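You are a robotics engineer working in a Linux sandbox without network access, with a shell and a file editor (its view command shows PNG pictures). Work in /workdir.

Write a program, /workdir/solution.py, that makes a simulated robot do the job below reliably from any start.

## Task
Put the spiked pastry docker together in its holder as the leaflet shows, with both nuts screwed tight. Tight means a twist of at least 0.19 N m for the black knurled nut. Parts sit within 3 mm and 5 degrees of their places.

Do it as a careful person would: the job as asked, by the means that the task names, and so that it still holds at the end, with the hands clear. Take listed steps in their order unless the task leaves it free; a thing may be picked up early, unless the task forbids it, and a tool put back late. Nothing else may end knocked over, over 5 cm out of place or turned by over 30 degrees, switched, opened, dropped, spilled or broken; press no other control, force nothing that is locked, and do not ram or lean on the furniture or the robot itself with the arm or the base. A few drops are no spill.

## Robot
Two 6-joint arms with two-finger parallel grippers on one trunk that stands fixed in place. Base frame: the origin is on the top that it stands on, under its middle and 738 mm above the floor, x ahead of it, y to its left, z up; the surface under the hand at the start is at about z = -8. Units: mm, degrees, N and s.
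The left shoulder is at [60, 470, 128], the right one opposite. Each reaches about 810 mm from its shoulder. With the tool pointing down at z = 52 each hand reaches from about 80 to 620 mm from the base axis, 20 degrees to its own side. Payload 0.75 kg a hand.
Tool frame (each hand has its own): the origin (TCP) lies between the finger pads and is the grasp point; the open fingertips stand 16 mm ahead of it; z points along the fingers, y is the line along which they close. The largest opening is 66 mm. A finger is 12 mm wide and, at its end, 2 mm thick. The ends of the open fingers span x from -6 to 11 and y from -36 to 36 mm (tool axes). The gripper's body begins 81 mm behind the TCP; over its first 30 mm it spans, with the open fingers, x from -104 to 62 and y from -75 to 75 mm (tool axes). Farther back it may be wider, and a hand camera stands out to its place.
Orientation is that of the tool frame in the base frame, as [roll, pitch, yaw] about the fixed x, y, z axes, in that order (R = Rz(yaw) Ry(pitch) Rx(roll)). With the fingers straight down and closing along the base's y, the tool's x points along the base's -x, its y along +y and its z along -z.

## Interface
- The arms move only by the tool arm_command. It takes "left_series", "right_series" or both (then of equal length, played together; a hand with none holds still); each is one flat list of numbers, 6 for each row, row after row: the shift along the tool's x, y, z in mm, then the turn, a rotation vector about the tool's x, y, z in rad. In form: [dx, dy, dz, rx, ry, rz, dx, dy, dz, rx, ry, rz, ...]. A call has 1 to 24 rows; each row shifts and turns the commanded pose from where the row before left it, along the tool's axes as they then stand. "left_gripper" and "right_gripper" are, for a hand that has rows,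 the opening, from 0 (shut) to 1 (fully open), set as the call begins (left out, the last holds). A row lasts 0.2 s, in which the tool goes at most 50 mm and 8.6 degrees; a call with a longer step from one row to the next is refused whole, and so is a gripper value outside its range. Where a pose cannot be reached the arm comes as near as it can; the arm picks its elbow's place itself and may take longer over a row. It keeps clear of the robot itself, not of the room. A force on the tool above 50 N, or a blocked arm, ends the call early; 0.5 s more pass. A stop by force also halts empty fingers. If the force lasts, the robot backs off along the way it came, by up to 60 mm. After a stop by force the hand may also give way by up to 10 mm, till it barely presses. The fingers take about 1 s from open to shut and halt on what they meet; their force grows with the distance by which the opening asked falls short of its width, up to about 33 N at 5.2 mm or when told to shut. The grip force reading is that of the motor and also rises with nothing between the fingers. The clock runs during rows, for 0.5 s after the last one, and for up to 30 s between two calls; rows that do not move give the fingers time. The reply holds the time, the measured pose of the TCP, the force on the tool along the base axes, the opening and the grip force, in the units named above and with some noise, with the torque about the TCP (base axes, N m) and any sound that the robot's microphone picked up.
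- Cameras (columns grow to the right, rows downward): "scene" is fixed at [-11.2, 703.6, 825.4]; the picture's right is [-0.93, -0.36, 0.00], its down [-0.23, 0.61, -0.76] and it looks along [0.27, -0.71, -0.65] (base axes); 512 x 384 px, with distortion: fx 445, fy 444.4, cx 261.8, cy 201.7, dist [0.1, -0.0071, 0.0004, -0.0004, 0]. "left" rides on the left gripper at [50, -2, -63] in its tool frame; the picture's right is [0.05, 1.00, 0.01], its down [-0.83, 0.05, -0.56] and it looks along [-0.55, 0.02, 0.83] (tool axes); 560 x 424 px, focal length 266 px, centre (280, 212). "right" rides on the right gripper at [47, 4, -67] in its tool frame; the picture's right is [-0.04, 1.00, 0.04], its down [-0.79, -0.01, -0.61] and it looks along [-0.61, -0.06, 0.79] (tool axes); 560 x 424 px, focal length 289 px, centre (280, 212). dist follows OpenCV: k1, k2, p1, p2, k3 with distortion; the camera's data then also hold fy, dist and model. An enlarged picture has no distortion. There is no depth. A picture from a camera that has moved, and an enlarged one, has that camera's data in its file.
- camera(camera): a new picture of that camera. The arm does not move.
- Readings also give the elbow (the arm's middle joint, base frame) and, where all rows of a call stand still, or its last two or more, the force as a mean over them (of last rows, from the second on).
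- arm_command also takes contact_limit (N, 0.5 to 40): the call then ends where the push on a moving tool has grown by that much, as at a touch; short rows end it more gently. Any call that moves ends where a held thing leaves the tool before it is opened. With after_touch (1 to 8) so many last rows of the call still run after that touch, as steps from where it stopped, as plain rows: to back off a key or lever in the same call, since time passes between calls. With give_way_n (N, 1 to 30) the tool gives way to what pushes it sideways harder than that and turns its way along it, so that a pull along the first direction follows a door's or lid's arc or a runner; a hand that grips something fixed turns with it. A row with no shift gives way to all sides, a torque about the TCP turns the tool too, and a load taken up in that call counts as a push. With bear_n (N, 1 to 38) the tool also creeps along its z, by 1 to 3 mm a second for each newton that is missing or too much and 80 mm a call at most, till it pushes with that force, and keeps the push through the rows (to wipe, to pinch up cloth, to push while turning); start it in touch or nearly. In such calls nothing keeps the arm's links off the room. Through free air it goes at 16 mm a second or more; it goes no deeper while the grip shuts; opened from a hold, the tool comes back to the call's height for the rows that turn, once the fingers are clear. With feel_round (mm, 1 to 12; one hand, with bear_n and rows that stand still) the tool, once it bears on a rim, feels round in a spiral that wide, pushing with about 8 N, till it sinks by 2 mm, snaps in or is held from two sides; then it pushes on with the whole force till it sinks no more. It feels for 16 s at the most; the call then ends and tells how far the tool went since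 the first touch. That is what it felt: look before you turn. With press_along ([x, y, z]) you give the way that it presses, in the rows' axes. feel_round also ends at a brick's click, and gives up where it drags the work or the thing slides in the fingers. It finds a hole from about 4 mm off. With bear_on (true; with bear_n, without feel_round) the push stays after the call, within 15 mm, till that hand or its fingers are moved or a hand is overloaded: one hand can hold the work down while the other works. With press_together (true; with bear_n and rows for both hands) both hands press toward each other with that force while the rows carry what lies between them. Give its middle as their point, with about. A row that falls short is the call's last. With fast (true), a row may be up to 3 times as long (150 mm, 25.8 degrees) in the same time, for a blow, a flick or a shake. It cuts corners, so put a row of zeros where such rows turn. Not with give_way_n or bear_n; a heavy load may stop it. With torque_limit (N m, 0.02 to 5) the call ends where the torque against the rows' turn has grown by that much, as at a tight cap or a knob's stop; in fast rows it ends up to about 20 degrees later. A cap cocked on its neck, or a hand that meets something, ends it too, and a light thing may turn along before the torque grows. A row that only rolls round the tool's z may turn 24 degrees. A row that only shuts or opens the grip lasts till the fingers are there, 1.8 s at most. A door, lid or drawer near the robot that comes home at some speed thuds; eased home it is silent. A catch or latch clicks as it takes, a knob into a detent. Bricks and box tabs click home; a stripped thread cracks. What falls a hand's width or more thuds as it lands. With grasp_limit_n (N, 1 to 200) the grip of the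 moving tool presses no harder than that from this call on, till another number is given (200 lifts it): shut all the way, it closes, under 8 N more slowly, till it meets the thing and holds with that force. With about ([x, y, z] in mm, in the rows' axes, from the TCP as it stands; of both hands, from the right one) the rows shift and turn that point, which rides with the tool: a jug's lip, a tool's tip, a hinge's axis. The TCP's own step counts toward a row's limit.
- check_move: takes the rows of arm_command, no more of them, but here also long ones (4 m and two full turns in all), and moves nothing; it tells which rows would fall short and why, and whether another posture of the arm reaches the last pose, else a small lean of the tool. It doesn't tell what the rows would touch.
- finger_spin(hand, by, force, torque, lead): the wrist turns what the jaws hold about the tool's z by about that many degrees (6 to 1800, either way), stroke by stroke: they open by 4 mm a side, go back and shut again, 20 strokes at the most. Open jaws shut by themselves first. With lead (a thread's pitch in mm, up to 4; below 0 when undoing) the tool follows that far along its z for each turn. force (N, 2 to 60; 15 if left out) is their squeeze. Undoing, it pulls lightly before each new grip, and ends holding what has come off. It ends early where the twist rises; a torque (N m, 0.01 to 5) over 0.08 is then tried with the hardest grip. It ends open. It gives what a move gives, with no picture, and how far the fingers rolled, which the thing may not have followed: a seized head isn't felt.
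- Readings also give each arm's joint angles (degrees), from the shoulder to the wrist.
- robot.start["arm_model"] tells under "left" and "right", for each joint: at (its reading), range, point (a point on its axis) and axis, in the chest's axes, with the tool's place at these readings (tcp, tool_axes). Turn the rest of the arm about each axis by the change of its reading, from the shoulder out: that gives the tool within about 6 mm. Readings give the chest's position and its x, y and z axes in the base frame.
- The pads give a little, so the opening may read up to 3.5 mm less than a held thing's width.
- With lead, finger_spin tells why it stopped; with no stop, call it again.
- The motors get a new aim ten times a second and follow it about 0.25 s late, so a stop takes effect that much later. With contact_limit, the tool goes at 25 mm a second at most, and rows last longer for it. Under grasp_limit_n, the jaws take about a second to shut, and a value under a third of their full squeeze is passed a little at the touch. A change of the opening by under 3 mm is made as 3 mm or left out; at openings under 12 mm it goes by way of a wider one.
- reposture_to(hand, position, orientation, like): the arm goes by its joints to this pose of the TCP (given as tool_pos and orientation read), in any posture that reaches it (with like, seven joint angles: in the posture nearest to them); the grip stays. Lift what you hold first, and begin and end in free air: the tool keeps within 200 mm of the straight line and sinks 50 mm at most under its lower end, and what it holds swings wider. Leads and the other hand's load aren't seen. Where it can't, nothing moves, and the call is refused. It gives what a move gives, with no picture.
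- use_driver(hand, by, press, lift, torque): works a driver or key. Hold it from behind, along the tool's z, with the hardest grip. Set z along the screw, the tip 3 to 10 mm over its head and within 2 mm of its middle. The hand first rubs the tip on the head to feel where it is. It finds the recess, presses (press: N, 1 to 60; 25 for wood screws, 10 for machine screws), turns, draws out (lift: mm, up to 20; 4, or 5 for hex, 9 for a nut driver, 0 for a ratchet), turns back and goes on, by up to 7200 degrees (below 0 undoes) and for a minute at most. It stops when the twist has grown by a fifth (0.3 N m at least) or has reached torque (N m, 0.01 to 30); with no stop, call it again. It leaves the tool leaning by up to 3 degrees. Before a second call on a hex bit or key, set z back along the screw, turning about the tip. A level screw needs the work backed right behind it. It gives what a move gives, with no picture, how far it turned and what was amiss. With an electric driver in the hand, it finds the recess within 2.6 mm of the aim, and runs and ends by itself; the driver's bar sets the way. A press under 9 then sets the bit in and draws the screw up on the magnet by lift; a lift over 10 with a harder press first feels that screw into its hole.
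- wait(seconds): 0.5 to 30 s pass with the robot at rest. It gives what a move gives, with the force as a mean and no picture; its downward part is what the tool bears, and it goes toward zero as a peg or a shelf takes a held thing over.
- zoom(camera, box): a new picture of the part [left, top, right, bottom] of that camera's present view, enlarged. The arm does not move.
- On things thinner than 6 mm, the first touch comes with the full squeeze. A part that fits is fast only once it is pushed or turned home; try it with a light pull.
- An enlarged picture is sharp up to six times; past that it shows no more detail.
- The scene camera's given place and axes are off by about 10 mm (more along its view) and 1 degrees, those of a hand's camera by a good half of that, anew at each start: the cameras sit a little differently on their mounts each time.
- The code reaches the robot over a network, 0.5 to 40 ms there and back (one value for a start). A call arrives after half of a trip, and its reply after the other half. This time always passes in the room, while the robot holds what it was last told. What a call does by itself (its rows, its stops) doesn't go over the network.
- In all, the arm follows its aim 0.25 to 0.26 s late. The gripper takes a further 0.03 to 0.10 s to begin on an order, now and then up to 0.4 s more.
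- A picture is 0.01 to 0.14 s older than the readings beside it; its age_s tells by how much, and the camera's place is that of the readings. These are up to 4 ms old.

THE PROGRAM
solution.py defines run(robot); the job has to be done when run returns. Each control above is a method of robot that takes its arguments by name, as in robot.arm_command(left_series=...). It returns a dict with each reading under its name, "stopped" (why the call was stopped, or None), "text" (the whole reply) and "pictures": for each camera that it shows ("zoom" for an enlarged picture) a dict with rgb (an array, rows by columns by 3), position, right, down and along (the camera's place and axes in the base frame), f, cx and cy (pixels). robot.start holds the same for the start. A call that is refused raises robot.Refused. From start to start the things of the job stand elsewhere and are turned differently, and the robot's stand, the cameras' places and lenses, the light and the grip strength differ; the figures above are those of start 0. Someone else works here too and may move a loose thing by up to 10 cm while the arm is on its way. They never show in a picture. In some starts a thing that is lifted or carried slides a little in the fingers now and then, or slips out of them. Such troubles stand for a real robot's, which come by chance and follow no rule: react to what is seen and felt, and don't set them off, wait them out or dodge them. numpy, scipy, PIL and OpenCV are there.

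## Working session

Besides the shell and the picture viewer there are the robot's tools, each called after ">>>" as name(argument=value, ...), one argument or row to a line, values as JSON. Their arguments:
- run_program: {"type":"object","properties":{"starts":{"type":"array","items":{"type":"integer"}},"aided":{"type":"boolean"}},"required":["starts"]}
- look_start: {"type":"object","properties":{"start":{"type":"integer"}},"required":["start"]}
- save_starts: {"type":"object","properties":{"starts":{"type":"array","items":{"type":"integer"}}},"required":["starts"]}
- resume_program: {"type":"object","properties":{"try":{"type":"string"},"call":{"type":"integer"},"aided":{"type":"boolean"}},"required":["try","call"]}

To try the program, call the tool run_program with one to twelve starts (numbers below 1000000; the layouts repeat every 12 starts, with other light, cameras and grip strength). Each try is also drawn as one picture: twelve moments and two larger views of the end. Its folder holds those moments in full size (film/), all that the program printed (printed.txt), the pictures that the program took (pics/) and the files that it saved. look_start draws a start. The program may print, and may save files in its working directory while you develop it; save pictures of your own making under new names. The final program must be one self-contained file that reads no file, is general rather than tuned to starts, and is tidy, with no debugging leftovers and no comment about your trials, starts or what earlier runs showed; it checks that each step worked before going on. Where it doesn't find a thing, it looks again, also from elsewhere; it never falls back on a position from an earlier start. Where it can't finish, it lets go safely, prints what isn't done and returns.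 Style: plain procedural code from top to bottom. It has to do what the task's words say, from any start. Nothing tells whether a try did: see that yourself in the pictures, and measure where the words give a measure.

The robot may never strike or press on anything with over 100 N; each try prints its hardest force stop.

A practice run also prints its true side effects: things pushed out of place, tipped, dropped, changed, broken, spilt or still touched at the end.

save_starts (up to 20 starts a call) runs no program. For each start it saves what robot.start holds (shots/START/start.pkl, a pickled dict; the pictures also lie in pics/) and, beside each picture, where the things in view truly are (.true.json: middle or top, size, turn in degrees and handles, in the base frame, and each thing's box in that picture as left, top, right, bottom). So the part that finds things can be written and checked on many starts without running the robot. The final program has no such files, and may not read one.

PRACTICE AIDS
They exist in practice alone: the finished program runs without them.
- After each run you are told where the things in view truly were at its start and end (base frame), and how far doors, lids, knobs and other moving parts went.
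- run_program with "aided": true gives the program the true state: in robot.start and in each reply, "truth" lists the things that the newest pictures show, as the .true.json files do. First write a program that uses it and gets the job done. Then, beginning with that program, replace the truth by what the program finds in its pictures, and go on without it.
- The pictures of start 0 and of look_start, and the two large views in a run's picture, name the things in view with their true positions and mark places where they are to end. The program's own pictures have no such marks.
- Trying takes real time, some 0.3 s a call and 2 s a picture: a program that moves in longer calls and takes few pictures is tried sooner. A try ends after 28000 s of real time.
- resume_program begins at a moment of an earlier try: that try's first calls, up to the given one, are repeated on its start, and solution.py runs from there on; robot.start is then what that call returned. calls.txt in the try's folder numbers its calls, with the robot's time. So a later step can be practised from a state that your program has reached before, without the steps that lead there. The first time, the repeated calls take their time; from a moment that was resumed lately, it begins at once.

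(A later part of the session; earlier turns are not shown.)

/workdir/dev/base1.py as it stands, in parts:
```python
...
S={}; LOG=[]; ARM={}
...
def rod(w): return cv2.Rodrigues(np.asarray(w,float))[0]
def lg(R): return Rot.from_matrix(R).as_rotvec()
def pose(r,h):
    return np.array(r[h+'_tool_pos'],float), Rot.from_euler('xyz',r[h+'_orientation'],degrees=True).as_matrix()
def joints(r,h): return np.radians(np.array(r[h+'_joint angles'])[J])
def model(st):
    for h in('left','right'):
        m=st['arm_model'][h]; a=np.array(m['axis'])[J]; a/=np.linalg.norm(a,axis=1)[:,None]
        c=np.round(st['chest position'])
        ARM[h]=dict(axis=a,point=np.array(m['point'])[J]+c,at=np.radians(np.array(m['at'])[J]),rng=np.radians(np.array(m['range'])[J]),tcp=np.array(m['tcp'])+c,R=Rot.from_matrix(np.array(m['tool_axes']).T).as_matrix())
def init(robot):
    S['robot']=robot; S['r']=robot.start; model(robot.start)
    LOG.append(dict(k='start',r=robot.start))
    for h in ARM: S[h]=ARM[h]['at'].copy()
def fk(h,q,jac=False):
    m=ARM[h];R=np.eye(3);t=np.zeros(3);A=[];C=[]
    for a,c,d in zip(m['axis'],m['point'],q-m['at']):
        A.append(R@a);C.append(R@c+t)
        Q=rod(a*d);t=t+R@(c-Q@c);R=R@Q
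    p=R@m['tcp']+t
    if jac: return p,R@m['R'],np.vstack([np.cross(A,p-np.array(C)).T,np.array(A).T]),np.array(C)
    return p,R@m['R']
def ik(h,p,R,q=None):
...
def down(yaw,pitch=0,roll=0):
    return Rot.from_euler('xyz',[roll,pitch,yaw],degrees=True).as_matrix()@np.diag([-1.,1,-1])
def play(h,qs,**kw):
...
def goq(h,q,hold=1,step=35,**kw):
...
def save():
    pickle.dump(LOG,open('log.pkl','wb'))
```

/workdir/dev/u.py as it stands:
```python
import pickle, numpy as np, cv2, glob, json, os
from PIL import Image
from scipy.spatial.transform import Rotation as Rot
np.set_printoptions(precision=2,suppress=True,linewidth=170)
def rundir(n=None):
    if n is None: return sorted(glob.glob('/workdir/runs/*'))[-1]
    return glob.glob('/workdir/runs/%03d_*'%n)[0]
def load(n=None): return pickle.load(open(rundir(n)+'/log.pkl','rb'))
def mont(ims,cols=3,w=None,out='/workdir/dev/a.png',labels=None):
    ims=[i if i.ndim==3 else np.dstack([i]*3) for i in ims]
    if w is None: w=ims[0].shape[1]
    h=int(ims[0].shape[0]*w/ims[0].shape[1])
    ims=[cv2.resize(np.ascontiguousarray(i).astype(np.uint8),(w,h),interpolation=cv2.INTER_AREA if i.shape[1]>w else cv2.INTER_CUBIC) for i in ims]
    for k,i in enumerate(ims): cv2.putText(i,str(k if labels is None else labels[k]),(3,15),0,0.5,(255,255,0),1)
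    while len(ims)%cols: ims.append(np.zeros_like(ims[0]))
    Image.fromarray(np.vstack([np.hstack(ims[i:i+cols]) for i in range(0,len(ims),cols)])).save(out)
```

```bash
cd /workdir/dev; python3 -c "
from u import *
from base1 import *
for n in (5,6):
  L=load(n)
  for l in L:
    if l['k']=='note': print(l['t'])
  E=np.array([np.degrees(joints(l['r'],'right')-l['cmd']) for l in L if l['k']=='pic' and l['tag']=='rep'])
  print(E.max(0),E.min(0))
mont([l['p']['rgb'] for l in L if l['k']=='pic'][40:48],4,400)
"
```

```text
1.0 10 1 [ 0.52  0.2  -0.61 -0.47  0.07 -0.04] [ 0.32  0.6  -0.21 -0.57  0.17  0.16] [279.8 -99.  186.4]
1.0 10 1 [-0.08  1.4  -0.41 -0.47 -0.13  0.26] [ 0.22  1.2  -0.21 -0.67  0.17  0.26] [280.8 -99.3 182.4]
1.0 10 1 [ 0.02  0.3  -0.61 -0.57  0.37  0.76] [ 0.42  0.5  -0.11 -0.57  0.17  0.56] [279.1 -98.8 186.9]
1.0 10 1 [ 0.62  0.1   0.19 -0.67  0.07 -0.04] [ 0.42  0.6  -0.01 -0.57 -0.33  0.46] [279.8 -98.1 185. ]
1.0 20 1 [-0.08  1.3  -0.11 -0.77 -0.23  0.86] [ 0.22  1.2  -0.11 -0.57 -0.03  0.36] [281.4 -98.8 181.9]
1.0 20 1 [-0.08  1.5  -0.51 -0.57 -0.03  0.26] [ 0.22  1.2  -0.11 -0.67  0.27  0.36] [280.7 -99.6 181.9]
1.0 20 1 [ 0.12 -0.1  -0.01 -0.77 -0.03  0.46] [ 0.32  0.5  -0.11 -0.67  0.27  0.46] [279.5 -99.8 187.1]
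1.0 20 1 [ 0.02  1.5  -0.61 -0.57  0.47  0.56] [ 0.32  1.1  -0.01 -0.57 -0.03  0.36] [280.1 -98.5 182.3]
1.0 10 2 [ 0.62  0.2  -0.71 -0.57  0.67 -0.14] [ 0.32  0.7  -0.31 -0.57  0.37  0.06] [279.5 -99.2 186.1]
1.0 10 2 [ 0.02  0.4  -0.21 -0.67  0.37  0.46] [ 0.32  0.9  -0.01 -0.57 -0.03  0.26] [280.4 -99.1 183.7]
1.0 10 2 [ 0.02  1.6   0.09 -0.47  0.47  0.36] [ 0.22  0.6  -0.01 -0.57 -0.03  0.56] [280.5 -99.4 185.5]
1.0 10 2 [ 0.62  1.6   0.09 -0.77  0.37  0.56] [ 0.32  0.8   0.19 -0.77  0.17  0.36] [ 280.2 -100.6  183.3]
1.5 20 1 [ 0.02  1.4   0.19 -0.67  0.27  0.66] [ 0.32  0.9   0.09 -0.77  0.27  0.46] [ 280.  -100.3  183.1]
1.5 20 1 [ 0.42  0.4  -0.71 -0.37  0.47 -0.04] [ 0.22  0.9   0.19 -0.77  0.17  0.36] [ 280.3 -100.9  182.6]
1.5 20 1 [ 0.72  1.2  -0.31 -0.77  0.17  0.46] [ 0.12  0.7  -0.01 -0.77 -0.13  0.36] [282.1 -99.9 184.7]
1.5 20 1 [ 0.02  1.2   0.69 -0.97 -0.23  0.26] [ 0.22  0.7   0.49 -0.77 -0.03  0.16] [ 280.3 -101.8  182.7]
[ 0.62  1.7   0.39 -0.27  0.57  0.86] [-0.18 -0.1  -0.81 -0.87 -0.13 -0.34]Traceback (most recent call last):
  File "<string>", line 5, in <module>
    L=load(n)
  File "/workdir/dev/u.py", line 8, in load
    def load(n=None): return pickle.load(open(rundir(n)+'/log.pkl','rb'))
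                                              ~~~~~~^^^
  File "/workdir/dev/u.py", line 7, in rundir
    return glob.glob('/workdir/runs/%03d_*'%n)[0]
           ~~~~~~~~~~~~~~~~~~~~~~~~~~~~~~~~~~~^^^
IndexError: list index out of range
```

View /workdir/dev/a.png

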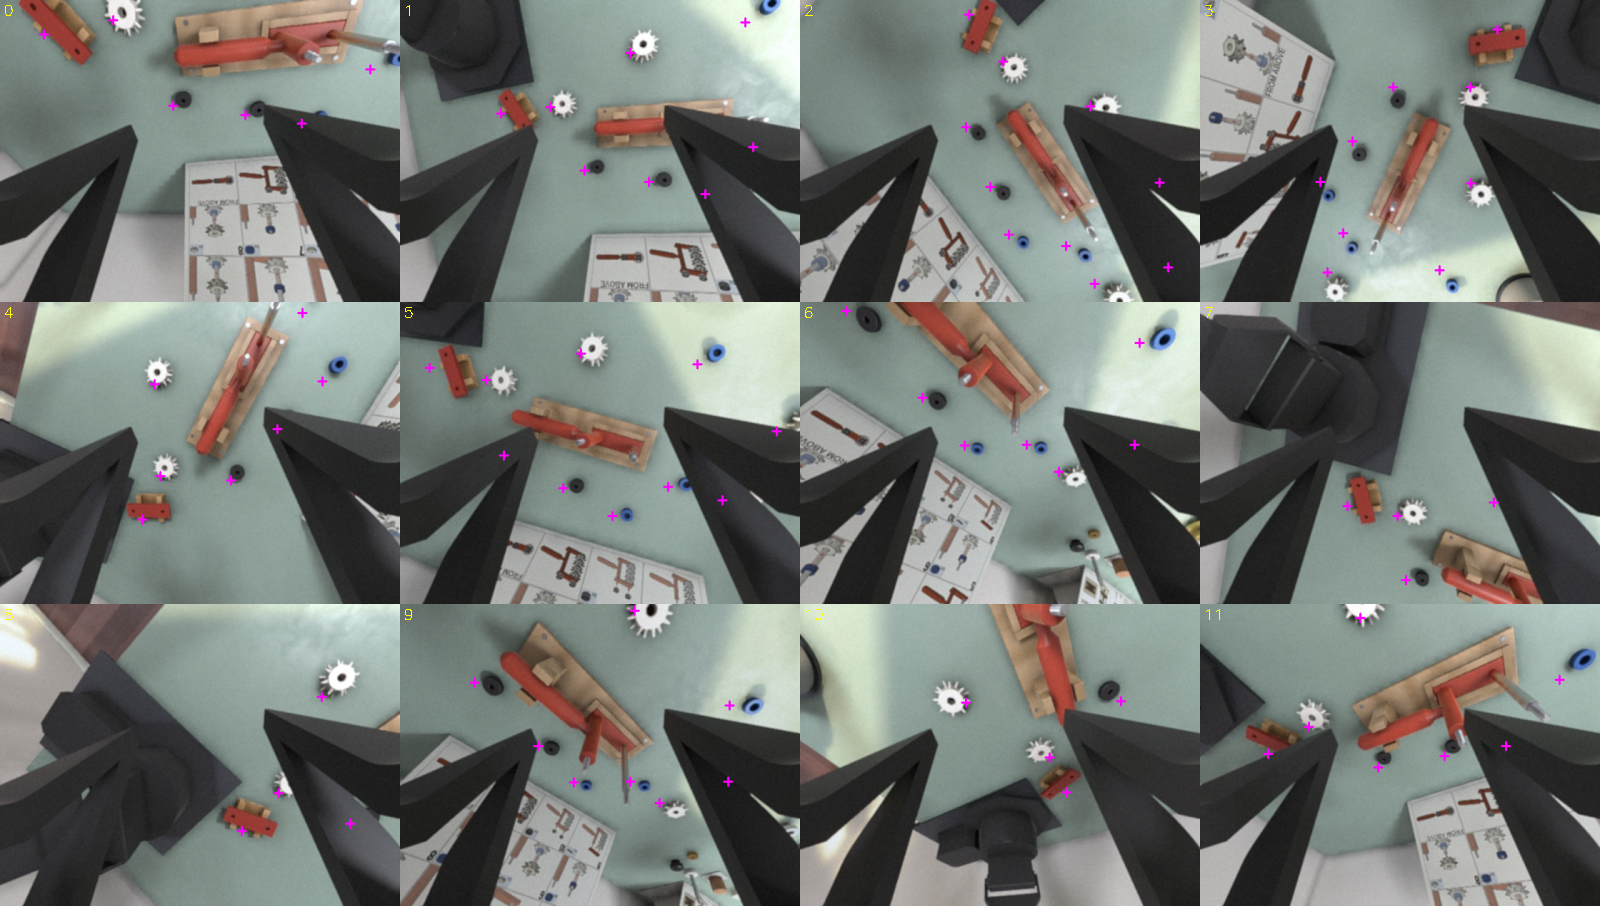

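```bash
cd /workdir/dev; python3 - <<'E'
import re
s=open('u.py').read()
s=s.replace("def rundir(n=None):","def rundir(n=None,s='*'):").replace("'/workdir/runs/%03d_*'%n)[0]","'/workdir/runs/%03d_start%s'%(n,s))[0]").replace("def load(n=None): return pickle.load(open(rundir(n)","def load(n=None,s='*'): return pickle.load(open(rundir(n,s)")
open('u.py','w').write(s)
E
cat > t2.py <<'E'
from u import *
from base1 import *
for s in (6,10):
  L=load(5,s); model(L[0]['r']); h='right'
  M=[l for l in L if l['k']=='move']
  E=np.array([np.r_[pose(l['r'],h)[0]-fk(h,l['cmd'])[0],np.degrees(lg(pose(l['r'],h)[1]@fk(h,l['cmd'])[1].T))] for l in M])
  for i in range(0,len(E),15): print(i,E[i:i+15].mean(0))
  E=np.array([np.r_[pose(l['r'],h)[0]-fk(h,joints(l['r'],h))[0],np.degrees(lg(pose(l['r'],h)[1]@fk(h,joints(l['r'],h))[1].T))] for l in M])
  print('fk',E.mean(0),E.std(0))
  P=[l for l in L if l['k']=='pic' and l['tag'] in('rep','dit')]
  # joint torque vs joint error
  X=[];Y=[]
  for l in P:
    q=joints(l['r'],h);Jc=fk(h,q,True)[2]
    Y.append(Jc.T@np.r_[np.array(l['r']['right_mean force'])/1000,l['r']['right_torque']]);X.append(np.degrees(q-l['cmd']))
  X=np.array(X);Y=np.array(Y)
  for j in range(6):
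    c=np.polyfit(X[:,j],Y[:,j],1);print(j,'Nm/deg',c,'zero',-c[1]/c[0],'range',X[:24,j].min().round(2),X[:24,j].max().round(2),'res',(np.polyval(c,X[:,j])-Y[:,j]).std().round(3))
mont([l['p']['rgb'] for l in L if l['k']=='pic'][43:47],4,400)
E
python3 t2.py
```

```text
0 [ 0.23  1.28 -4.   -0.78 -0.05 -0.08]
15 [ 0.16  1.   -1.99 -0.61 -0.14  0.11]
30 [ 0.27  0.37 -4.13 -0.82 -0.1   0.06]
45 [ 0.68  0.39 -4.47 -0.99 -0.06 -0.04]
60 [ 0.68  0.79 -5.21 -0.97 -0.11 -0.05]
75 [ 0.25  0.97 -5.75 -1.03 -0.09 -0.02]
90 [ 0.47  0.91 -4.58 -0.89 -0.14 -0.12]
105 [ 0.43  0.58 -5.78 -1.11 -0.08 -0.12]
120 [ 0.34  0.46 -5.58 -1.13 -0.08 -0.04]
135 [ 0.48 -0.62 -5.43 -1.16 -0.21 -0.07]
fk [-0.08 -0.04  0.09 -0.   -0.01  0.  ] [0.26 0.22 0.29 0.05 0.05 0.05]Traceback (most recent call last):
  File "/workdir/dev/t2.py", line 15, in <module>
    Y.append(Jc.T@np.r_[np.array(l['r']['right_mean force'])/1000,l['r']['right_torque']]);X.append(np.degrees(q-l['cmd']))
                                 ~~~~~~^^^^^^^^^^^^^^^^^^^^
KeyError: 'right_mean force'
```

View /workdir/dev/a.png

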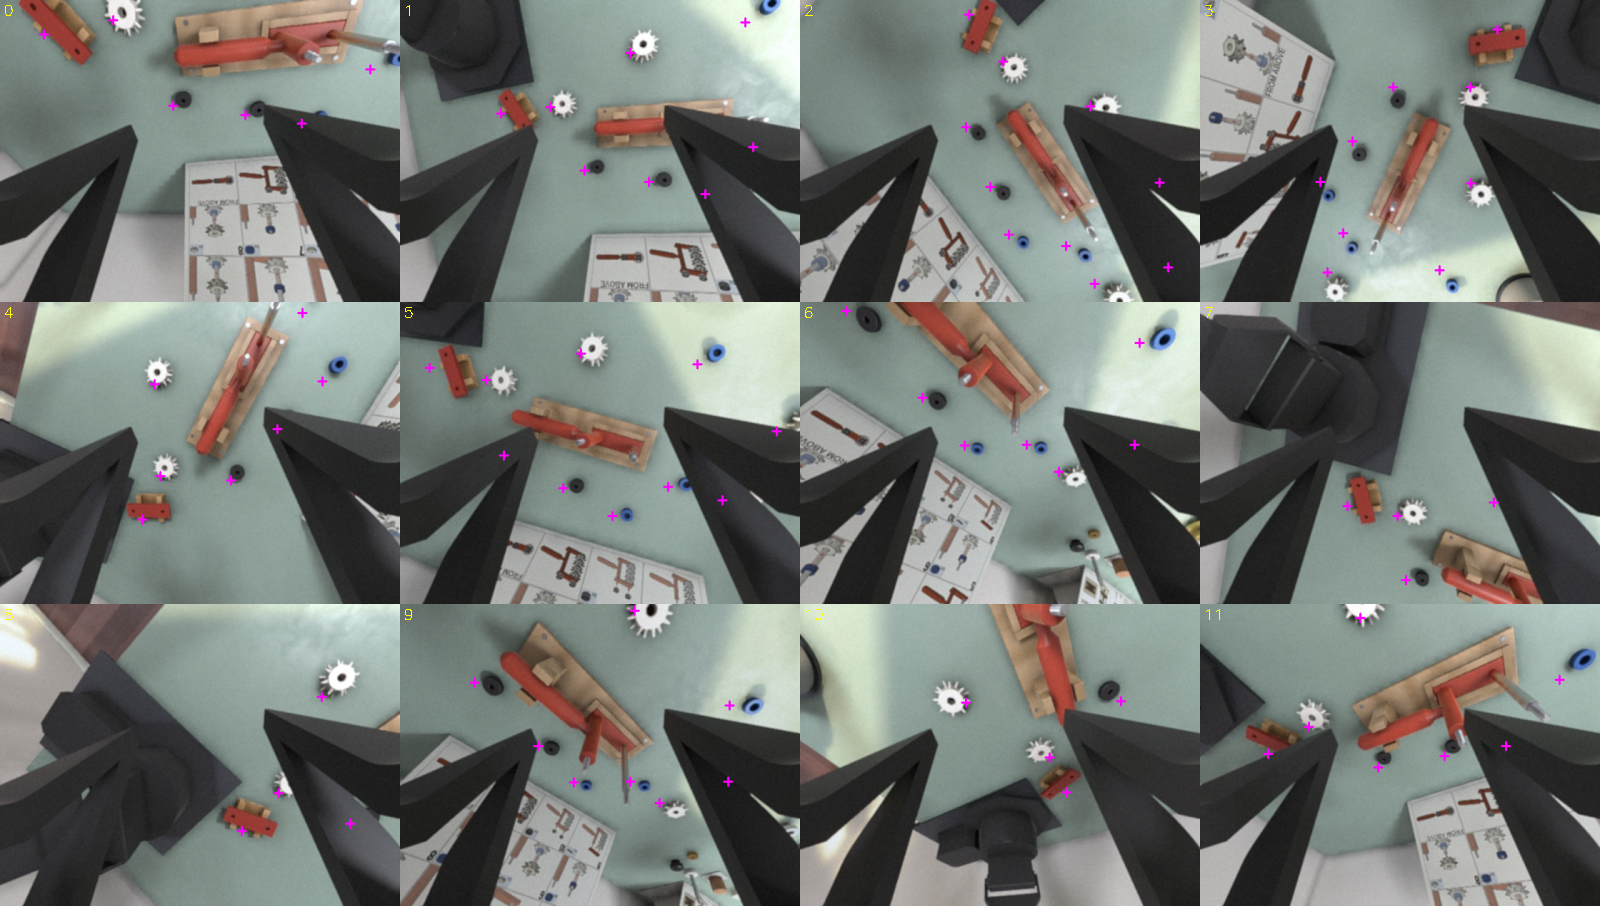

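```bash
cd /workdir/dev; echo "if os.path.exists('/workdir/dev/a.png'): os.remove('/workdir/dev/a.png')" >> u.py; sed -i "s/right_mean force/right_force/; s/  for i in range(0,len(E),15).*//" t2.py; cat >> t2.py <<'E'
for s in (6,10):
  L=load(5,s); model(L[0]['r']); h='right'
  P=[l for l in L if l['k']=='pic' and l['tag'] in('rep','dit')]
  g=[cv2.GaussianBlur(cv2.cvtColor(l['p']['rgb'],cv2.COLOR_RGB2GRAY),(0,0),1) for l in P]
  pts=cv2.goodFeaturesToTrack(g[0],12,0.05,30)
  tr=[cv2.calcOpticalFlowPyrLK(g[0],x,pts,None,winSize=(31,31),maxLevel=4)[0][:,0] for x in g]
  tr=np.array(tr)
  p0,R0=pose(P[0]['r'],h)
  X=np.array([np.r_[1,pose(l['r'],h)[0]-p0,np.degrees(lg(pose(l['r'],h)[1]@R0.T))] for l in P])
  print('f',P[0]['p']['f'])
  for k in range(len(pts)):
    c=np.linalg.lstsq(X,tr[:,k],rcond=None)[0]; print(pts[k,0],tr[:,k].std(0),(X@c-tr[:,k]).std(0),'px/mm',np.linalg.norm(c[1:4,0]).round(1))
E
python3 t2.py
```

```text
fk [-0.08 -0.04  0.09 -0.   -0.01  0.  ] [0.26 0.22 0.29 0.05 0.05 0.05]
0 Nm/deg [ 0.58 -0.14] zero 0.2481209974298235 range -0.18 0.62 res 0.206
1 Nm/deg [ 0.77 -0.45] zero 0.5826200872352484 range -0.1 1.7 res 0.582
2 Nm/deg [2.42 0.16] zero -0.06506403578153713 range -0.81 0.39 res 0.9
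3 Nm/deg [-0.22 -0.15] zero -0.6737571896841079 range -0.87 -0.27 res 0.111
4 Nm/deg [-0.26 -0.14] zero -0.549529069605912 range -0.13 0.57 res 0.795
5 Nm/deg [ 0.12 -0.03] zero 0.23388882956468843 range -0.34 0.86 res 0.041
fk [-0.02 -0.04  0.02 -0.    0.   -0.01] [0.24 0.2  0.33 0.05 0.05 0.05]
0 Nm/deg [ 0.58 -0.1 ] zero 0.17208914937742714 range -0.17 0.73 res 0.206
1 Nm/deg [ 0.65 -0.14] zero 0.21371377097410527 range -0.7 1.5 res 0.732
2 Nm/deg [ 2.21 -0.23] zero 0.10305689246764352 range -0.91 1.29 res 1.14
3 Nm/deg [0.22 0.13] zero -0.5712857814506608 range -0.88 -0.18 res 0.136
4 Nm/deg [-0.03 -0.12] zero -3.8623091840744177 range -0.62 0.38 res 0.921
5 Nm/deg [ 0.17 -0.05] zero 0.3088659913162812 range -0.03 0.97 res 0.053
f 763.3
[340. 143.] [ 4.72 12.28] [0.57 0.57] px/mm 3.5
[543. 387.] [0.16 0.18] [0.15 0.18] px/mm 0.0
[324. 107.] [ 5.98 12.22] [0.56 0.61] px/mm 4.5
[246. 154.] [ 5.15 12.38] [0.56 0.54] px/mm 3.6
[252. 215.] [ 5.37 14.52] [0.57 0.72] px/mm 3.7
[367. 103.] [ 4.75 12.33] [0.95 0.6 ] px/mm 3.5
[264. 306.] [ 4.9  14.22] [0.61 1.11] px/mm 3.0
[244. 117.] [ 5.59 12.36] [0.59 0.62] px/mm 4.3
[  1. 220.] [50.42 12.27] [34.13  4.26] px/mm 20.2
[294. 243.] [ 7.4  14.12] [0.67 0.7 ] px/mm 5.6
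[ 20. 195.] [55.33 15.34] [37.13  9.2 ] px/mm 21.5
[315. 175.] [ 5.53 12.62] [0.66 1.14] px/mm 4.1
f 856.5
[ 24. 406.] [ 9.29 20.06] [2.11 6.53] px/mm 4.3
[160. 140.] [ 7.23 17.45] [0.44 0.65] px/mm 4.1
[262.  11.] [ 9.81 26.44] [ 4.48 10.35] px/mm 5.3
[541. 419.] [38.25 13.76] [23.66 11.05] px/mm 3.4
[279.  79.] [ 6.96 17.35] [0.54 0.67] px/mm 4.2
[216. 154.] [ 7.   17.28] [0.46 0.64] px/mm 4.1
[250. 137.] [ 6.93 17.18] [0.51 0.66] px/mm 4.1
[132. 157.] [ 7.49 17.46] [0.5  0.68] px/mm 4.2
[  1. 350.] [15.14 22.99] [ 9.32 14.73] px/mm 6.0
[125.  83.] [ 7.59 17.91] [0.48 0.66] px/mm 4.4
[ 54. 399.] [ 8.25 18.11] [1.57 5.68] px/mm 3.8
[208. 187.] [ 7.   17.06] [0.43 0.76] px/mm 4.0
```

```bash
cd /workdir/dev; python3 -c "
from u import *
ims=[];lab=[]
for s in range(20):
    d=pickle.load(open(f'../shots/{s}/start.pkl','rb'))
    for h in ('left','right'):
        if h=='left' and d['left_tool_pos'][1]>300 and s not in (2,5,6,8): continue
        ims.append(d['pictures'][h]['rgb'][:280]);lab.append(f'{s}{h[0]}')
mont(ims,5,380,labels=lab)"
```

```text
(no output)
```

View /workdir/dev/a.png

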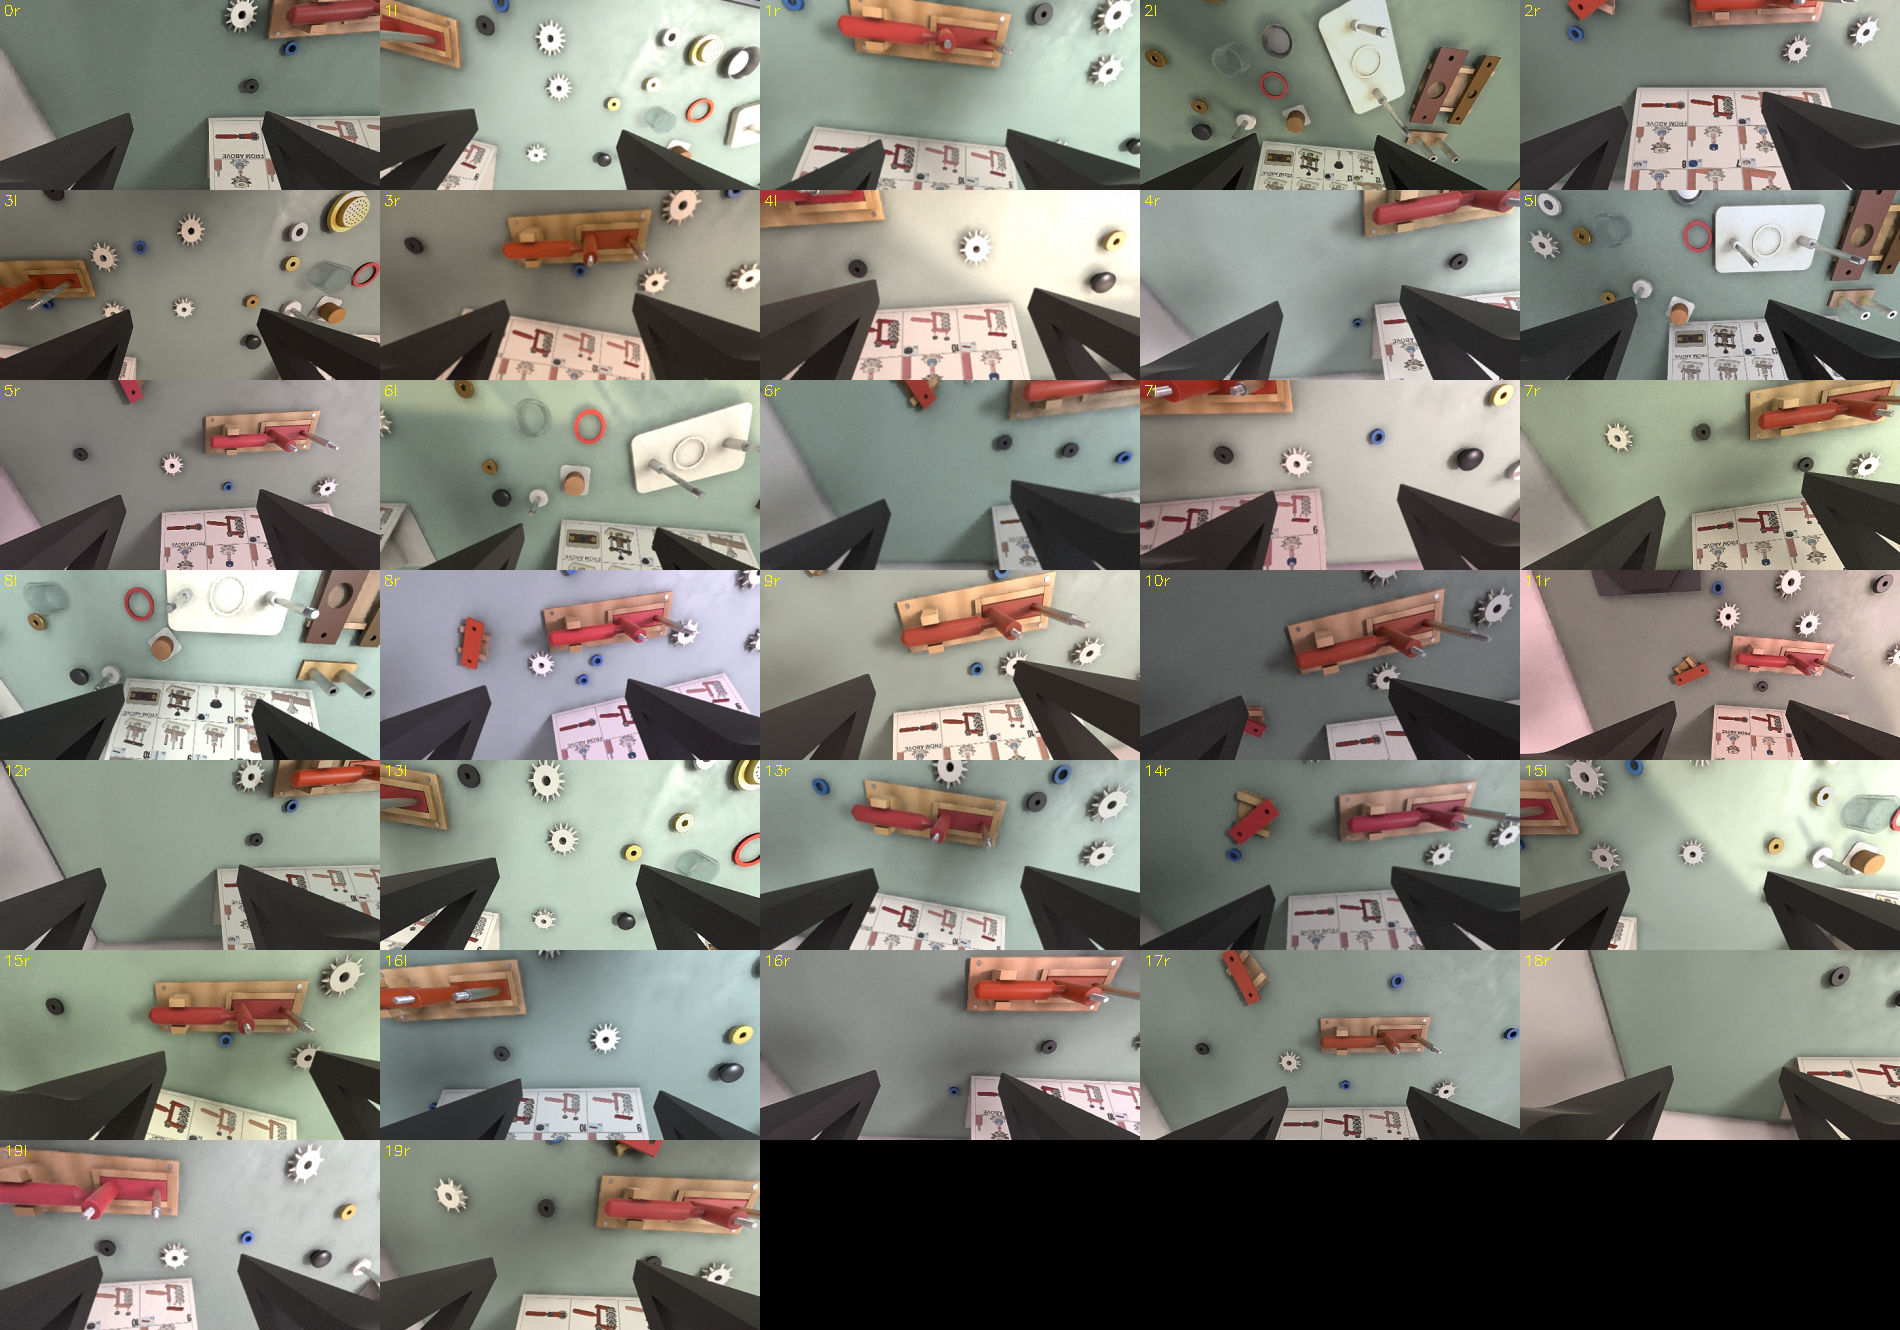

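```bash
cd /workdir/dev; cat > t3.py <<'E'
from u import *
from base1 import *
from scipy import ndimage as ni
from scipy.optimize import least_squares
import sys
def blobs(p):
    im=p['rgb'];bg=cv2.medianBlur(im,71).astype(np.float32)+2;n=(cv2.GaussianBlur(im,(0,0),0.7)+2.)/bg
    n=cv2.resize(n.astype(np.float32),None,fx=3,fy=3,interpolation=cv2.INTER_CUBIC)
    out=[]
    for k,m in [('spacer',(n[...,2]-n[...,0])>0.22),('nut',n.max(2)<0.58),('wheel',n.min(2)>1.12)]:
        m0=m
        m=ni.binary_fill_holes(m).astype(np.uint8)
        N,lab,st,c=cv2.connectedComponentsWithStats(m)
        for i in range(1,N):
            x,y,w,h,a=st[i]
            if a<400 or a>30000 or x<3 or y<3 or x+w>m.shape[1]-3 or y+h>m.shape[0]-3: continue
            if k!='wheel' and a<0.66*w*h: continue
            x0,y0=max(0,x//3-5),max(0,y//3-5)
            if k!='nut' and (im[y0:(y+h)//3+5,x0:(x+w)//3+5].max(2)<45).mean()>0.08: continue
            if k=='wheel':
                hole=(lab==i)&(n.mean(2)<0.9)
                if hole.sum()<30 or hole.sum()>a*0.2: continue
                yy,xx=np.nonzero(hole); 
                if xx.std()>w*.12 or yy.std()>h*.12: continue
                out.append((k,(np.array([xx.mean(),yy.mean()])+.5)/3))
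            else: out.append((k,(c[i]+.5)/3))
    return out
def cam(p): return p['position'],np.array([p['right'],p['down'],p['along']]).T
D={}
for s in (6,10):
    L=load(5,s); model(L[0]['r']); h='right'
    P=[l for l in L if l['k']=='pic' and l['tag']=='cal']
    T=[t for t in L[0]['r']['truth'] if any(w in t['name'] for w in ['wheel','spacer','knurled'])]
    X=np.array([t['centre'] if 'wheel' not in t['name'] else t['centre'][:2]+[t['foot_top_z'][1]] for t in T])
    obs=[]
    for i,l in enumerate(P):
        p=l['p'];c,R=cam(p);d=(X-c)@R;u=d[:,:2]/d[:,2:]*p['f']+[280,212]
        for k,b in blobs(p):
            e=[np.linalg.norm(u[j]-b) if k in T[j]['name'] else 1e9 for j in range(len(T))]
            j=int(np.argmin(e))
            if e[j]<45: obs.append((i,j,*b))
    mt=np.mean([pose(l['r'],h)[1].T@(l['p']['position']-pose(l['r'],h)[0]) for l in P],0)
    mR=Rot.from_matrix([pose(l['r'],h)[1].T@cam(l['p'])[1] for l in P]).mean().as_matrix()
    D[s]=dict(st={k:v for k,v in L[0]['r'].items() if k!='pictures'},X=X,obs=np.array(obs),r=[l['r'] for l in P],cmd=[l['cmd'] for l in P],f=P[0]['p']['f'],mt=mt,mR=mR,names=[t['name'] for t in T])
    print(len(obs))
pickle.dump(D,open('cal.pkl','wb'))
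E
python3 t3.py
cat > t4.py <<'E'
from u import *
from base1 import *
from scipy.optimize import least_squares
D=pickle.load(open('cal.pkl','rb'));h='right'
for s,d in D.items():
    model(d['st']);o=d['obs'];K=np.array([[d['f'],0,280],[0,d['f'],212],[0,0,1]])
    print(s)
    for i,r in enumerate(d['r'][:22]):
        m=o[:,0]==i
        if m.sum()<5: continue
        p,R=pose(r,h)
        def res(x):
            R1=rod(x[3:])@R;c=p+x[:3]+R1@d['mt'];v=(d['X'][o[m,1].astype(int)]-c)@(R1@d['mR'])
            return (v[:,:2]/v[:,2:]*d['f']+[280,212]-o[m,2:]).ravel()
        f=least_squares(res,np.zeros(6),loss='soft_l1')
        print(np.degrees(joints(r,h)).round(),p.round(),'dp',f.x[:3].round(1),'dw',np.degrees(f.x[3:]).round(1),m.sum(),f.fun.std().round(1))
E
python3 t4.py
```

```text
232
238
6
[ 82.  30.  36. -22. 122.  -7.] [180. -38. 289.] dp [10.  -0.9  1.7] dw [-2.6 -1.5 -3.5] 6 0.3
[ 63.  11.  78. -20.  96. -33.] [ 302. -147.  225.] dp [ 6.7 -2.9 -1.1] dw [-2.9 -1.8 -2.5] 6 0.6
[  67.   10.   72.  -20.  107. -101.] [ 267. -148.  269.] dp [10.4 -0.7  1.4] dw [-3.3 -1.6 -2.5] 7 0.6
[ 30.  -4. 108.  47.  67.  79.] [ 320. -165.  221.] dp [  3.2   2.4 -10.7] dw [-3.5  3.2  1.2] 5 0.6
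[ 76.  31.  42. -26. 113. -62.] [253. -40. 261.] dp [ 5.3 -3.9  0.3] dw [-2.1 -2.2 -3.3] 7 0.4
[ 16. -15.  99.  17. 105. -27.] [ 279. -346.  278.] dp [1.1 3.7 1.5] dw [-5.3  1.9 -1.2] 7 0.7
[ 80.   2.  94. -25.  77. -91.] [212. -97. 218.] dp [10.  -7.8  0. ] dw [-1.2 -2.1 -2.2] 5 0.5
[ 58.  13.  65.   1. 116. -30.] [ 256. -156.  278.] dp [ 6.4 -3.8 -2.9] dw [-3.9 -1.2 -2.2] 7 0.5
[ 37.  10.  68.  27. 104. 115.] [ 319. -161.  293.] dp [12.9 -4.  -8.7] dw [-4.1  2.6 -1.2] 5 0.3
[ 80.  21.  72. -34.  83. -95.] [253. -17. 210.] dp [ 9.9 -4.8 -0.5] dw [-1.2 -2.  -2.4] 5 0.1
[69. -5. 94. -5. 92.  9.] [ 194. -170.  236.] dp [ 9.5 -2.2 -1.2] dw [-3.7 -1.3 -2.1] 6 0.6
[ 67.  -2.  87. -26.  78. -87.] [ 297. -134.  281.] dp [ 7.  -8.2 -6.7] dw [-0.9 -1.6 -2.6] 7 0.4
[ 74.  24.  58.  -9. 114. -39.] [203. -75. 228.] dp [ 7.5 -2.5  1.2] dw [-3.5 -2.3 -2.4] 5 0.4
[ 58.  -2.  94. -18.  90. -38.] [ 291. -210.  230.] dp [ 8.1 -4.1 -6.8] dw [-2.4 -1.5 -2.1] 6 0.6
[54. -2. 94. 18. 96. -7.] [ 198. -176.  234.] dp [ 6.4 -3.8 -5. ] dw [-4.5 -0.4 -0.8] 7 0.7
10
[ 82.  29.  39. -21. 121.  -7.] [182. -43. 289.] dp [ -6.7   5.5 -10.8] dw [1.8 2.8 1.5] 7 0.3
[ 63.  11.  80. -21.  95. -33.] [ 304. -150.  224.] dp [-10.9   6.6 -10.4] dw [ 2.3  2.4 -0.2] 5 0.7
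[  67.   10.   72.  -20.  106. -101.] [ 267. -149.  270.] dp [ 11.4   9.8 -27.5] dw [-0.8  8.7  0. ] 5 0.5
[ 30.  -9. 106.  25.  88.  35.] [ 275. -251.  220.] dp [ 0.6  5.8 -3.4] dw [ 4.9 -1.2 -1.3] 5 0.4
[ 68.  -5.  93.  -9.  79. -80.] [ 230. -132.  254.] dp [-15.4   1.9 -10.7] dw [2.1 1.9 0.1] 7 1.1
[ 76.  31.  41. -26. 114. -62.] [253. -40. 264.] dp [-11.6   0.7 -11.5] dw [1.5 2.2 0.9] 6 0.4
[  69.   30.   52.  -14.   99. -101.] [281. -23. 207.] dp [-11.1  -2.1  -7.8] dw [1.7 2.  0.4] 6 0.3
[ 64.  12.  80. -11.  77. -77.] [294. -74. 211.] dp [-11.8  -0.8  -8.4] dw [ 2.8  2.  -0. ] 5 0.2
[ 16. -15.  99.  18. 105. -28.] [ 280. -345.  278.] dp [-3.2  7.1 -3.2] dw [ 5.1 -1.1 -0.1] 5 0.4
[ 79.   1.  94. -25.  76. -92.] [214. -97. 218.] dp [-11.7  -3.3 -12.9] dw [ 1.   2.4 -0.1] 6 0.2
[ 57.  13.  64.   1. 117. -30.] [ 256. -158.  280.] dp [-15.1   7.3  -7.9] dw [3.3 1.3 0. ] 7 0.8
[ 38.  10.  69.  27. 104. 114.] [ 318. -162.  295.] dp [  8.7   4.4 -14.4] dw [ 2.7  2.2 -1.2] 5 0.6
[69. -5. 94. -5. 92. 10.] [ 194. -171.  237.] dp [-10.2   7.6  -7.4] dw [3.  2.  0.2] 5 0.2
[ 67.  -2.  88. -25.  78. -87.] [ 295. -134.  280.] dp [-11.8   0.1 -11.8] dw [1.5 2.2 0.4] 7 0.2
[ 74.  24.  59.  -9. 113. -39.] [202. -75. 227.] dp [-16.3   2.6 -10.2] dw [2.3 1.7 0.1] 6 0.4
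[ 58.  -2.  93. -17.  90. -38.] [ 294. -210.  232.] dp [-13.4   4.1 -17.3] dw [ 4.   2.  -0.2] 5 1.4
```

```bash
cd /workdir/dev; cat > t5.py <<'E'
from u import *
from base1 import *
from scipy.optimize import least_squares
D=pickle.load(open('cal.pkl','rb'));h='right'
def fkb(Q):
    m=ARM[h];n=len(Q);R=np.tile(np.eye(3),(n,1,1));t=np.zeros((n,3));A=[];C=[]
    for j in range(6):
        a,c=m['axis'][j],m['point'][j];A.append(R@a);C.append(R@c+t)
        W=Rot.from_rotvec(np.outer(Q[:,j]-m['at'][j],a)).as_matrix();t=t+np.einsum('nij,nj->ni',R,c-W@c);R=R@W
    return R@m['tcp']+t,R@m['R'],np.array(A),np.array(C)
def grav(Q):
    p,R,A,C=fkb(Q)
    M=[(0.8,(C[1]*.3+C[2]*.7),1),(0.32,(C[2]+C[3])/2,2),(0.41,(C[3]+C[4])/2,3),(0.12,C[4]*.6+C[5]*.4,4),(0.66,C[5]+R@[-15,0,5],5)]
    T=np.zeros((len(Q),6))
    for m,c,k in M:
        for j in range(k+1): T[:,j]+=np.einsum('ni,ni->n',A[j],np.cross(c-C[j],[0,0,-9.81*m]))/1000
    return T
blocks=dict(off=6,mount=6,grav=6,gain=6,base=6,sin=12,sin2=12,sgn=6,tau=6,X=27,intr=4,link=6)
for s,d in D.items():
    model(d['st']);o=d['obs'];Q=np.array([joints(r,h) for r in d['r']]);G=grav(Q);p0,R0,_,_=fkb(Q)
    pr=np.array([pose(r,h)[0] for r in d['r']]);I=o[:,0].astype(int);Jx=o[:,1].astype(int);E=np.degrees(Q-np.array(d['cmd']))
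    for use in ['off mount X','off mount grav X','off mount gain X','off mount grav gain X','off mount grav base X','off mount grav sgn X','off mount grav tau X','off mount grav intr X','off mount grav link X','off mount grav sin X','off mount grav sin sin2 base sgn intr X']:
        use=use.split()
        def un(x):
            P={k:np.zeros(n) for k,n in blocks.items()};i=0
            for k in use: P[k]=x[i:i+blocks[k]];i+=blocks[k]
            return P
        def res(x):
            P=un(x)
            dq=P['off']+P['grav']*G+P['gain']*Q+P['sin'][:6]*np.sin(Q)+P['sin'][6:]*np.cos(Q)+P['sin2'][:6]*np.sin(2*Q)+P['sin2'][6:]*np.cos(2*Q)+P['sgn']*np.tanh(G/0.1)+P['tau']*E
            p,R,A,C=fkb(Q+np.radians(dq))
            p=p+P['link'][0]*(C[2]-C[1])/300+P['link'][1]*(C[4]-C[2])/300
            p=p-p0+pr
            B=rod(np.radians(P['base'][3:]));p=(p-[60,-470,0])@B.T+[60,-470,0]+P['base'][:3];R=B@R
            c=p+R@(d['mt']+P['mount'][:3]);Rc=R@rod(np.radians(P['mount'][3:]))@d['mR']
            v=np.einsum('ni,nij->nj',(d['X']+P['X'].reshape(-1,3))[Jx]-c[I],Rc[I]);v=v[:,:2]/v[:,2:]
            v=v*(1+P['intr'][3]*.01*(v**2).sum(1,keepdims=True))
            return np.r_[(v*(d['f']+P['intr'][0])+[280,212]+P['intr'][1:3]-o[:,2:]).ravel(),P['X']/0.6*.5,x*0.02]
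        f=least_squares(res,np.zeros(sum(blocks[k] for k in use)),loss='soft_l1',f_scale=.5)
        print(s,use,'med',np.median(np.abs(f.fun[:2*len(o)])).round(3),'cost',round(f.cost,1))
        P=un(f.x)
        if len(use)<6: print('     ',*[f'{k}{P[k]}' for k in use if k!='X'])
E
python3 t5.py
```

```text
6 ['off', 'mount', 'X'] med 0.19 cost 50.0
      off[-0.02 -0.15  0.25 -2.43  2.06  2.79] mount[-2.73  2.99 -0.33  0.27  0.57 -0.07]
6 ['off', 'mount', 'grav', 'X'] med 0.211 cost 43.4
      off[ 0.03  0.77  0.15 -2.39  2.1   2.72] mount[-2.17  3.   -0.61  0.28  0.52 -0.02] grav[-0.   -0.1  -0.08 -0.24  0.01 -0.13]
6 ['off', 'mount', 'gain', 'X'] med 0.192 cost 39.7
      off[ 0.19  0.36 -0.67 -2.36  1.85  2.82] mount[-2.4   3.12 -0.37  0.3   0.54 -0.1 ] gain[-0.14 -0.25  0.25  0.13  0.14  0.  ]
6 ['off', 'mount', 'grav', 'gain', 'X'] med 0.185 cost 38.3
      off[ 0.16 -0.61  0.75 -2.36  1.89  2.83] mount[-2.42  3.13  0.04  0.31  0.55 -0.11] grav[-0.    0.19 -0.41 -0.21  0.44  0.82] gain[-0.11 -1.3   0.3  -0.03  0.12  0.  ]
6 ['off', 'mount', 'grav', 'base', 'X'] med 0.16 cost 24.7
      off[-8.06 -0.4   1.18 -2.35  2.12  2.82] mount[-2.76  2.98 -0.29  0.28  0.54 -0.07] grav[ 0.   -0.01 -0.21  0.02  0.21  0.01] base[ 8.47  2.35  0.52 -0.64 -0.33  8.76]
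6 ['off', 'mount', 'grav', 'sgn', 'X'] med 0.213 cost 43.1
      off[ 0.02  0.38  0.07 -2.38  2.1   2.73] mount[-2.25  2.97 -0.54  0.28  0.53 -0.04] grav[ 0.   -0.09 -0.08 -0.08  0.06 -3.48] sgn[ 0.    0.38  0.07 -0.04 -0.01  0.37]
6 ['off', 'mount', 'grav', 'tau', 'X'] med 0.197 cost 42.4
      off[ 0.03  0.84  0.15 -2.35  2.13  2.73] mount[-2.15  2.96 -0.48  0.28  0.52 -0.03] grav[-0.   -0.1  -0.11 -0.23  0.11  0.04] tau[-0.    0.02 -0.01  0.05 -0.06 -0.02]
6 ['off', 'mount', 'grav', 'intr', 'X'] med 0.207 cost 43.3
      off[ 0.03  0.77  0.13 -2.39  2.1   2.77] mount[-2.52  2.96 -0.25  0.28  0.52 -0.07] grav[ 0.   -0.1  -0.08 -0.23  0.01 -0.  ] intr[-0.41  0.07  0.06  0.01]
6 ['off', 'mount', 'grav', 'link', 'X'] med 0.156 cost 36.1
      off[ 0.06 -0.14  1.21 -2.37  2.13  2.86] mount[-2.22  3.21  1.07  0.32  0.53 -0.14] grav[ 0.   -0.   -0.23 -0.    0.25  0.28] link[ 2.83  3.77  0.   -0.   -0.    0.  ]
6 ['off', 'mount', 'grav', 'sin', 'X'] med 0.184 cost 38.2
      off[ 0.04 -0.37  0.96 -2.36  2.3   2.86] mount[-2.3   3.18 -0.18  0.33  0.53 -0.15] grav[-0.    0.21 -0.42 -0.2   0.37  0.59] sin[-0.07 -1.5   0.25 -0.   -0.22  0.02  0.12 -0.25 -0.28  0.01 -0.13  0.02]
6 ['off', 'mount', 'grav', 'sin', 'sin2', 'base', 'sgn', 'intr', 'X'] med 0.139 cost 22.6
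10 ['off', 'mount', 'X'] med 0.202 cost 77.4
      off[-0.81  0.1   0.2   3.27 -1.27 -0.  ] mount[-4.06  0.96  4.08 -0.76 -0.4  -1.02]
10 ['off', 'mount', 'grav', 'X'] med 0.226 cost 74.2
      off[-0.88 -0.66  0.5   3.27 -1.28 -0.03] mount[-4.82  0.87  5.81 -0.78 -0.32 -0.99] grav[-0.    0.06  0.01  0.51  0.27  1.44]
10 ['off', 'mount', 'gain', 'X'] med 0.195 cost 68.8
      off[-0.9  -0.17  1.11  3.26 -0.96 -0.03] mount[-4.7   0.77  4.9  -0.78 -0.32 -1.02] gain[ 0.03 -0.13 -0.36 -0.23 -0.21  0.03]
10 ['off', 'mount', 'grav', 'gain', 'X'] med 0.205 cost 67.8
      off[-0.89  0.04  0.31  3.26 -1.15 -0.06] mount[-4.99  0.79  5.34 -0.79 -0.33 -0.98] grav[ 0.   -0.06  0.2   0.69 -0.01  0.69] gain[ 0.01  0.32 -0.29  0.14 -0.08  0.03]
10 ['off', 'mount', 'grav', 'base', 'X'] med 0.201 cost 63.6
      off[-9.24  0.15 -0.14  3.28 -1.3  -0.05] mount[-4.46  0.76  5.3  -0.79 -0.34 -1.  ] grav[ 0.   -0.    0.08  0.24  0.13  1.33] base[-3.69 -2.22 -1.96 -0.22 -1.21  8.04]
10 ['off', 'mount', 'grav', 'sgn', 'X'] med 0.229 cost 73.7
      off[-0.88 -0.33  0.29  3.27 -1.3   0.01] mount[-4.77  0.83  5.67 -0.79 -0.32 -1.03] grav[-0.    0.06 -0.01  0.38  0.49  1.18] sgn[ 0.   -0.33  0.29  0.03 -0.04  0.02]
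10 ['off', 'mount', 'grav', 'tau', 'X'] med 0.22 cost 72.9
      off[-0.89 -0.69  0.49  3.27 -1.27 -0.01] mount[-4.86  0.81  5.84 -0.78 -0.31 -1.01] grav[-0.    0.06  0.02  0.54  0.3   0.55] tau[ 0.   -0.04 -0.01 -0.03  0.02 -0.06]
10 ['off', 'mount', 'grav', 'intr', 'X'] med 0.223 cost 73.9
      off[-0.88 -0.67  0.49  3.27 -1.29 -0.04] mount[-5.37  0.77  6.84 -0.78 -0.34 -0.98] grav[-0.    0.06  0.01  0.55  0.29  1.56] intr[-0.8  -0.13  0.13 -0.22]
10 ['off', 'mount', 'grav', 'link', 'X'] med 0.2 cost 68.7
      off[-0.88 -0.35  0.19  3.27 -1.29 -0.06] mount[-4.94  0.69  4.46 -0.8  -0.3  -0.98] grav[0.   0.03 0.05 0.28 0.2  1.33] link[-2.21 -0.99  0.   -0.    0.   -0.  ]
10 ['off', 'mount', 'grav', 'sin', 'X'] med 0.195 cost 65.9
      off[-1.24 -0.53  0.5   3.32 -1.15 -0.03] mount[-5.01  0.75  5.07 -0.8  -0.3  -0.99] grav[ 0.    0.17  0.03  0.49 -0.02  0.89] sin[ 0.31 -1.07 -0.04  0.01 -0.17  0.02  0.26 -0.45  0.35 -0.09  0.17 -0.1 ]
10 ['off', 'mount', 'grav', 'sin', 'sin2', 'base', 'sgn', 'intr', 'X'] med 0.176 cost 55.2
```

```bash
cd /workdir; cat >> dev/base1.py <<'E'
def qread(r,h):
    q=joints(r,h);p,R=pose(r,h);p0,R0,Jc,_=fk(h,q,True)
    w=np.r_[[1/0.04]*3,[1/0.0005]*9]
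    return q+np.linalg.lstsq(np.vstack([Jc,np.eye(6)])*w[:,None],np.r_[p-p0,lg(R@R0.T),np.zeros(6)]*w,rcond=None)[0]
E
cat dev/base1.py > solution.py; cat >> solution.py <<'E'
def run(robot):
    init(robot); h='right'; rng=np.random.default_rng(0)
    for P in ([290,-50,190],[250,-300,120]):
        q0=ik(h,P,down(90))
        goq(h,ik(h,[P[0],P[1],220],down(90)))
        goq(h,q0+np.radians(-3)); goq(h,q0)
        LOG.append(dict(k='note',t='go'))
        for d in [.1]*10+[-.1]*30+[.1]*30+[-.5]*8+[.5]*8+[-3,3,-3,3]:
            play(h,[S[h]+np.radians(d)])
        LOG.append(dict(k='note',t='end'))
    save()
E
```

```text
(no output)
```

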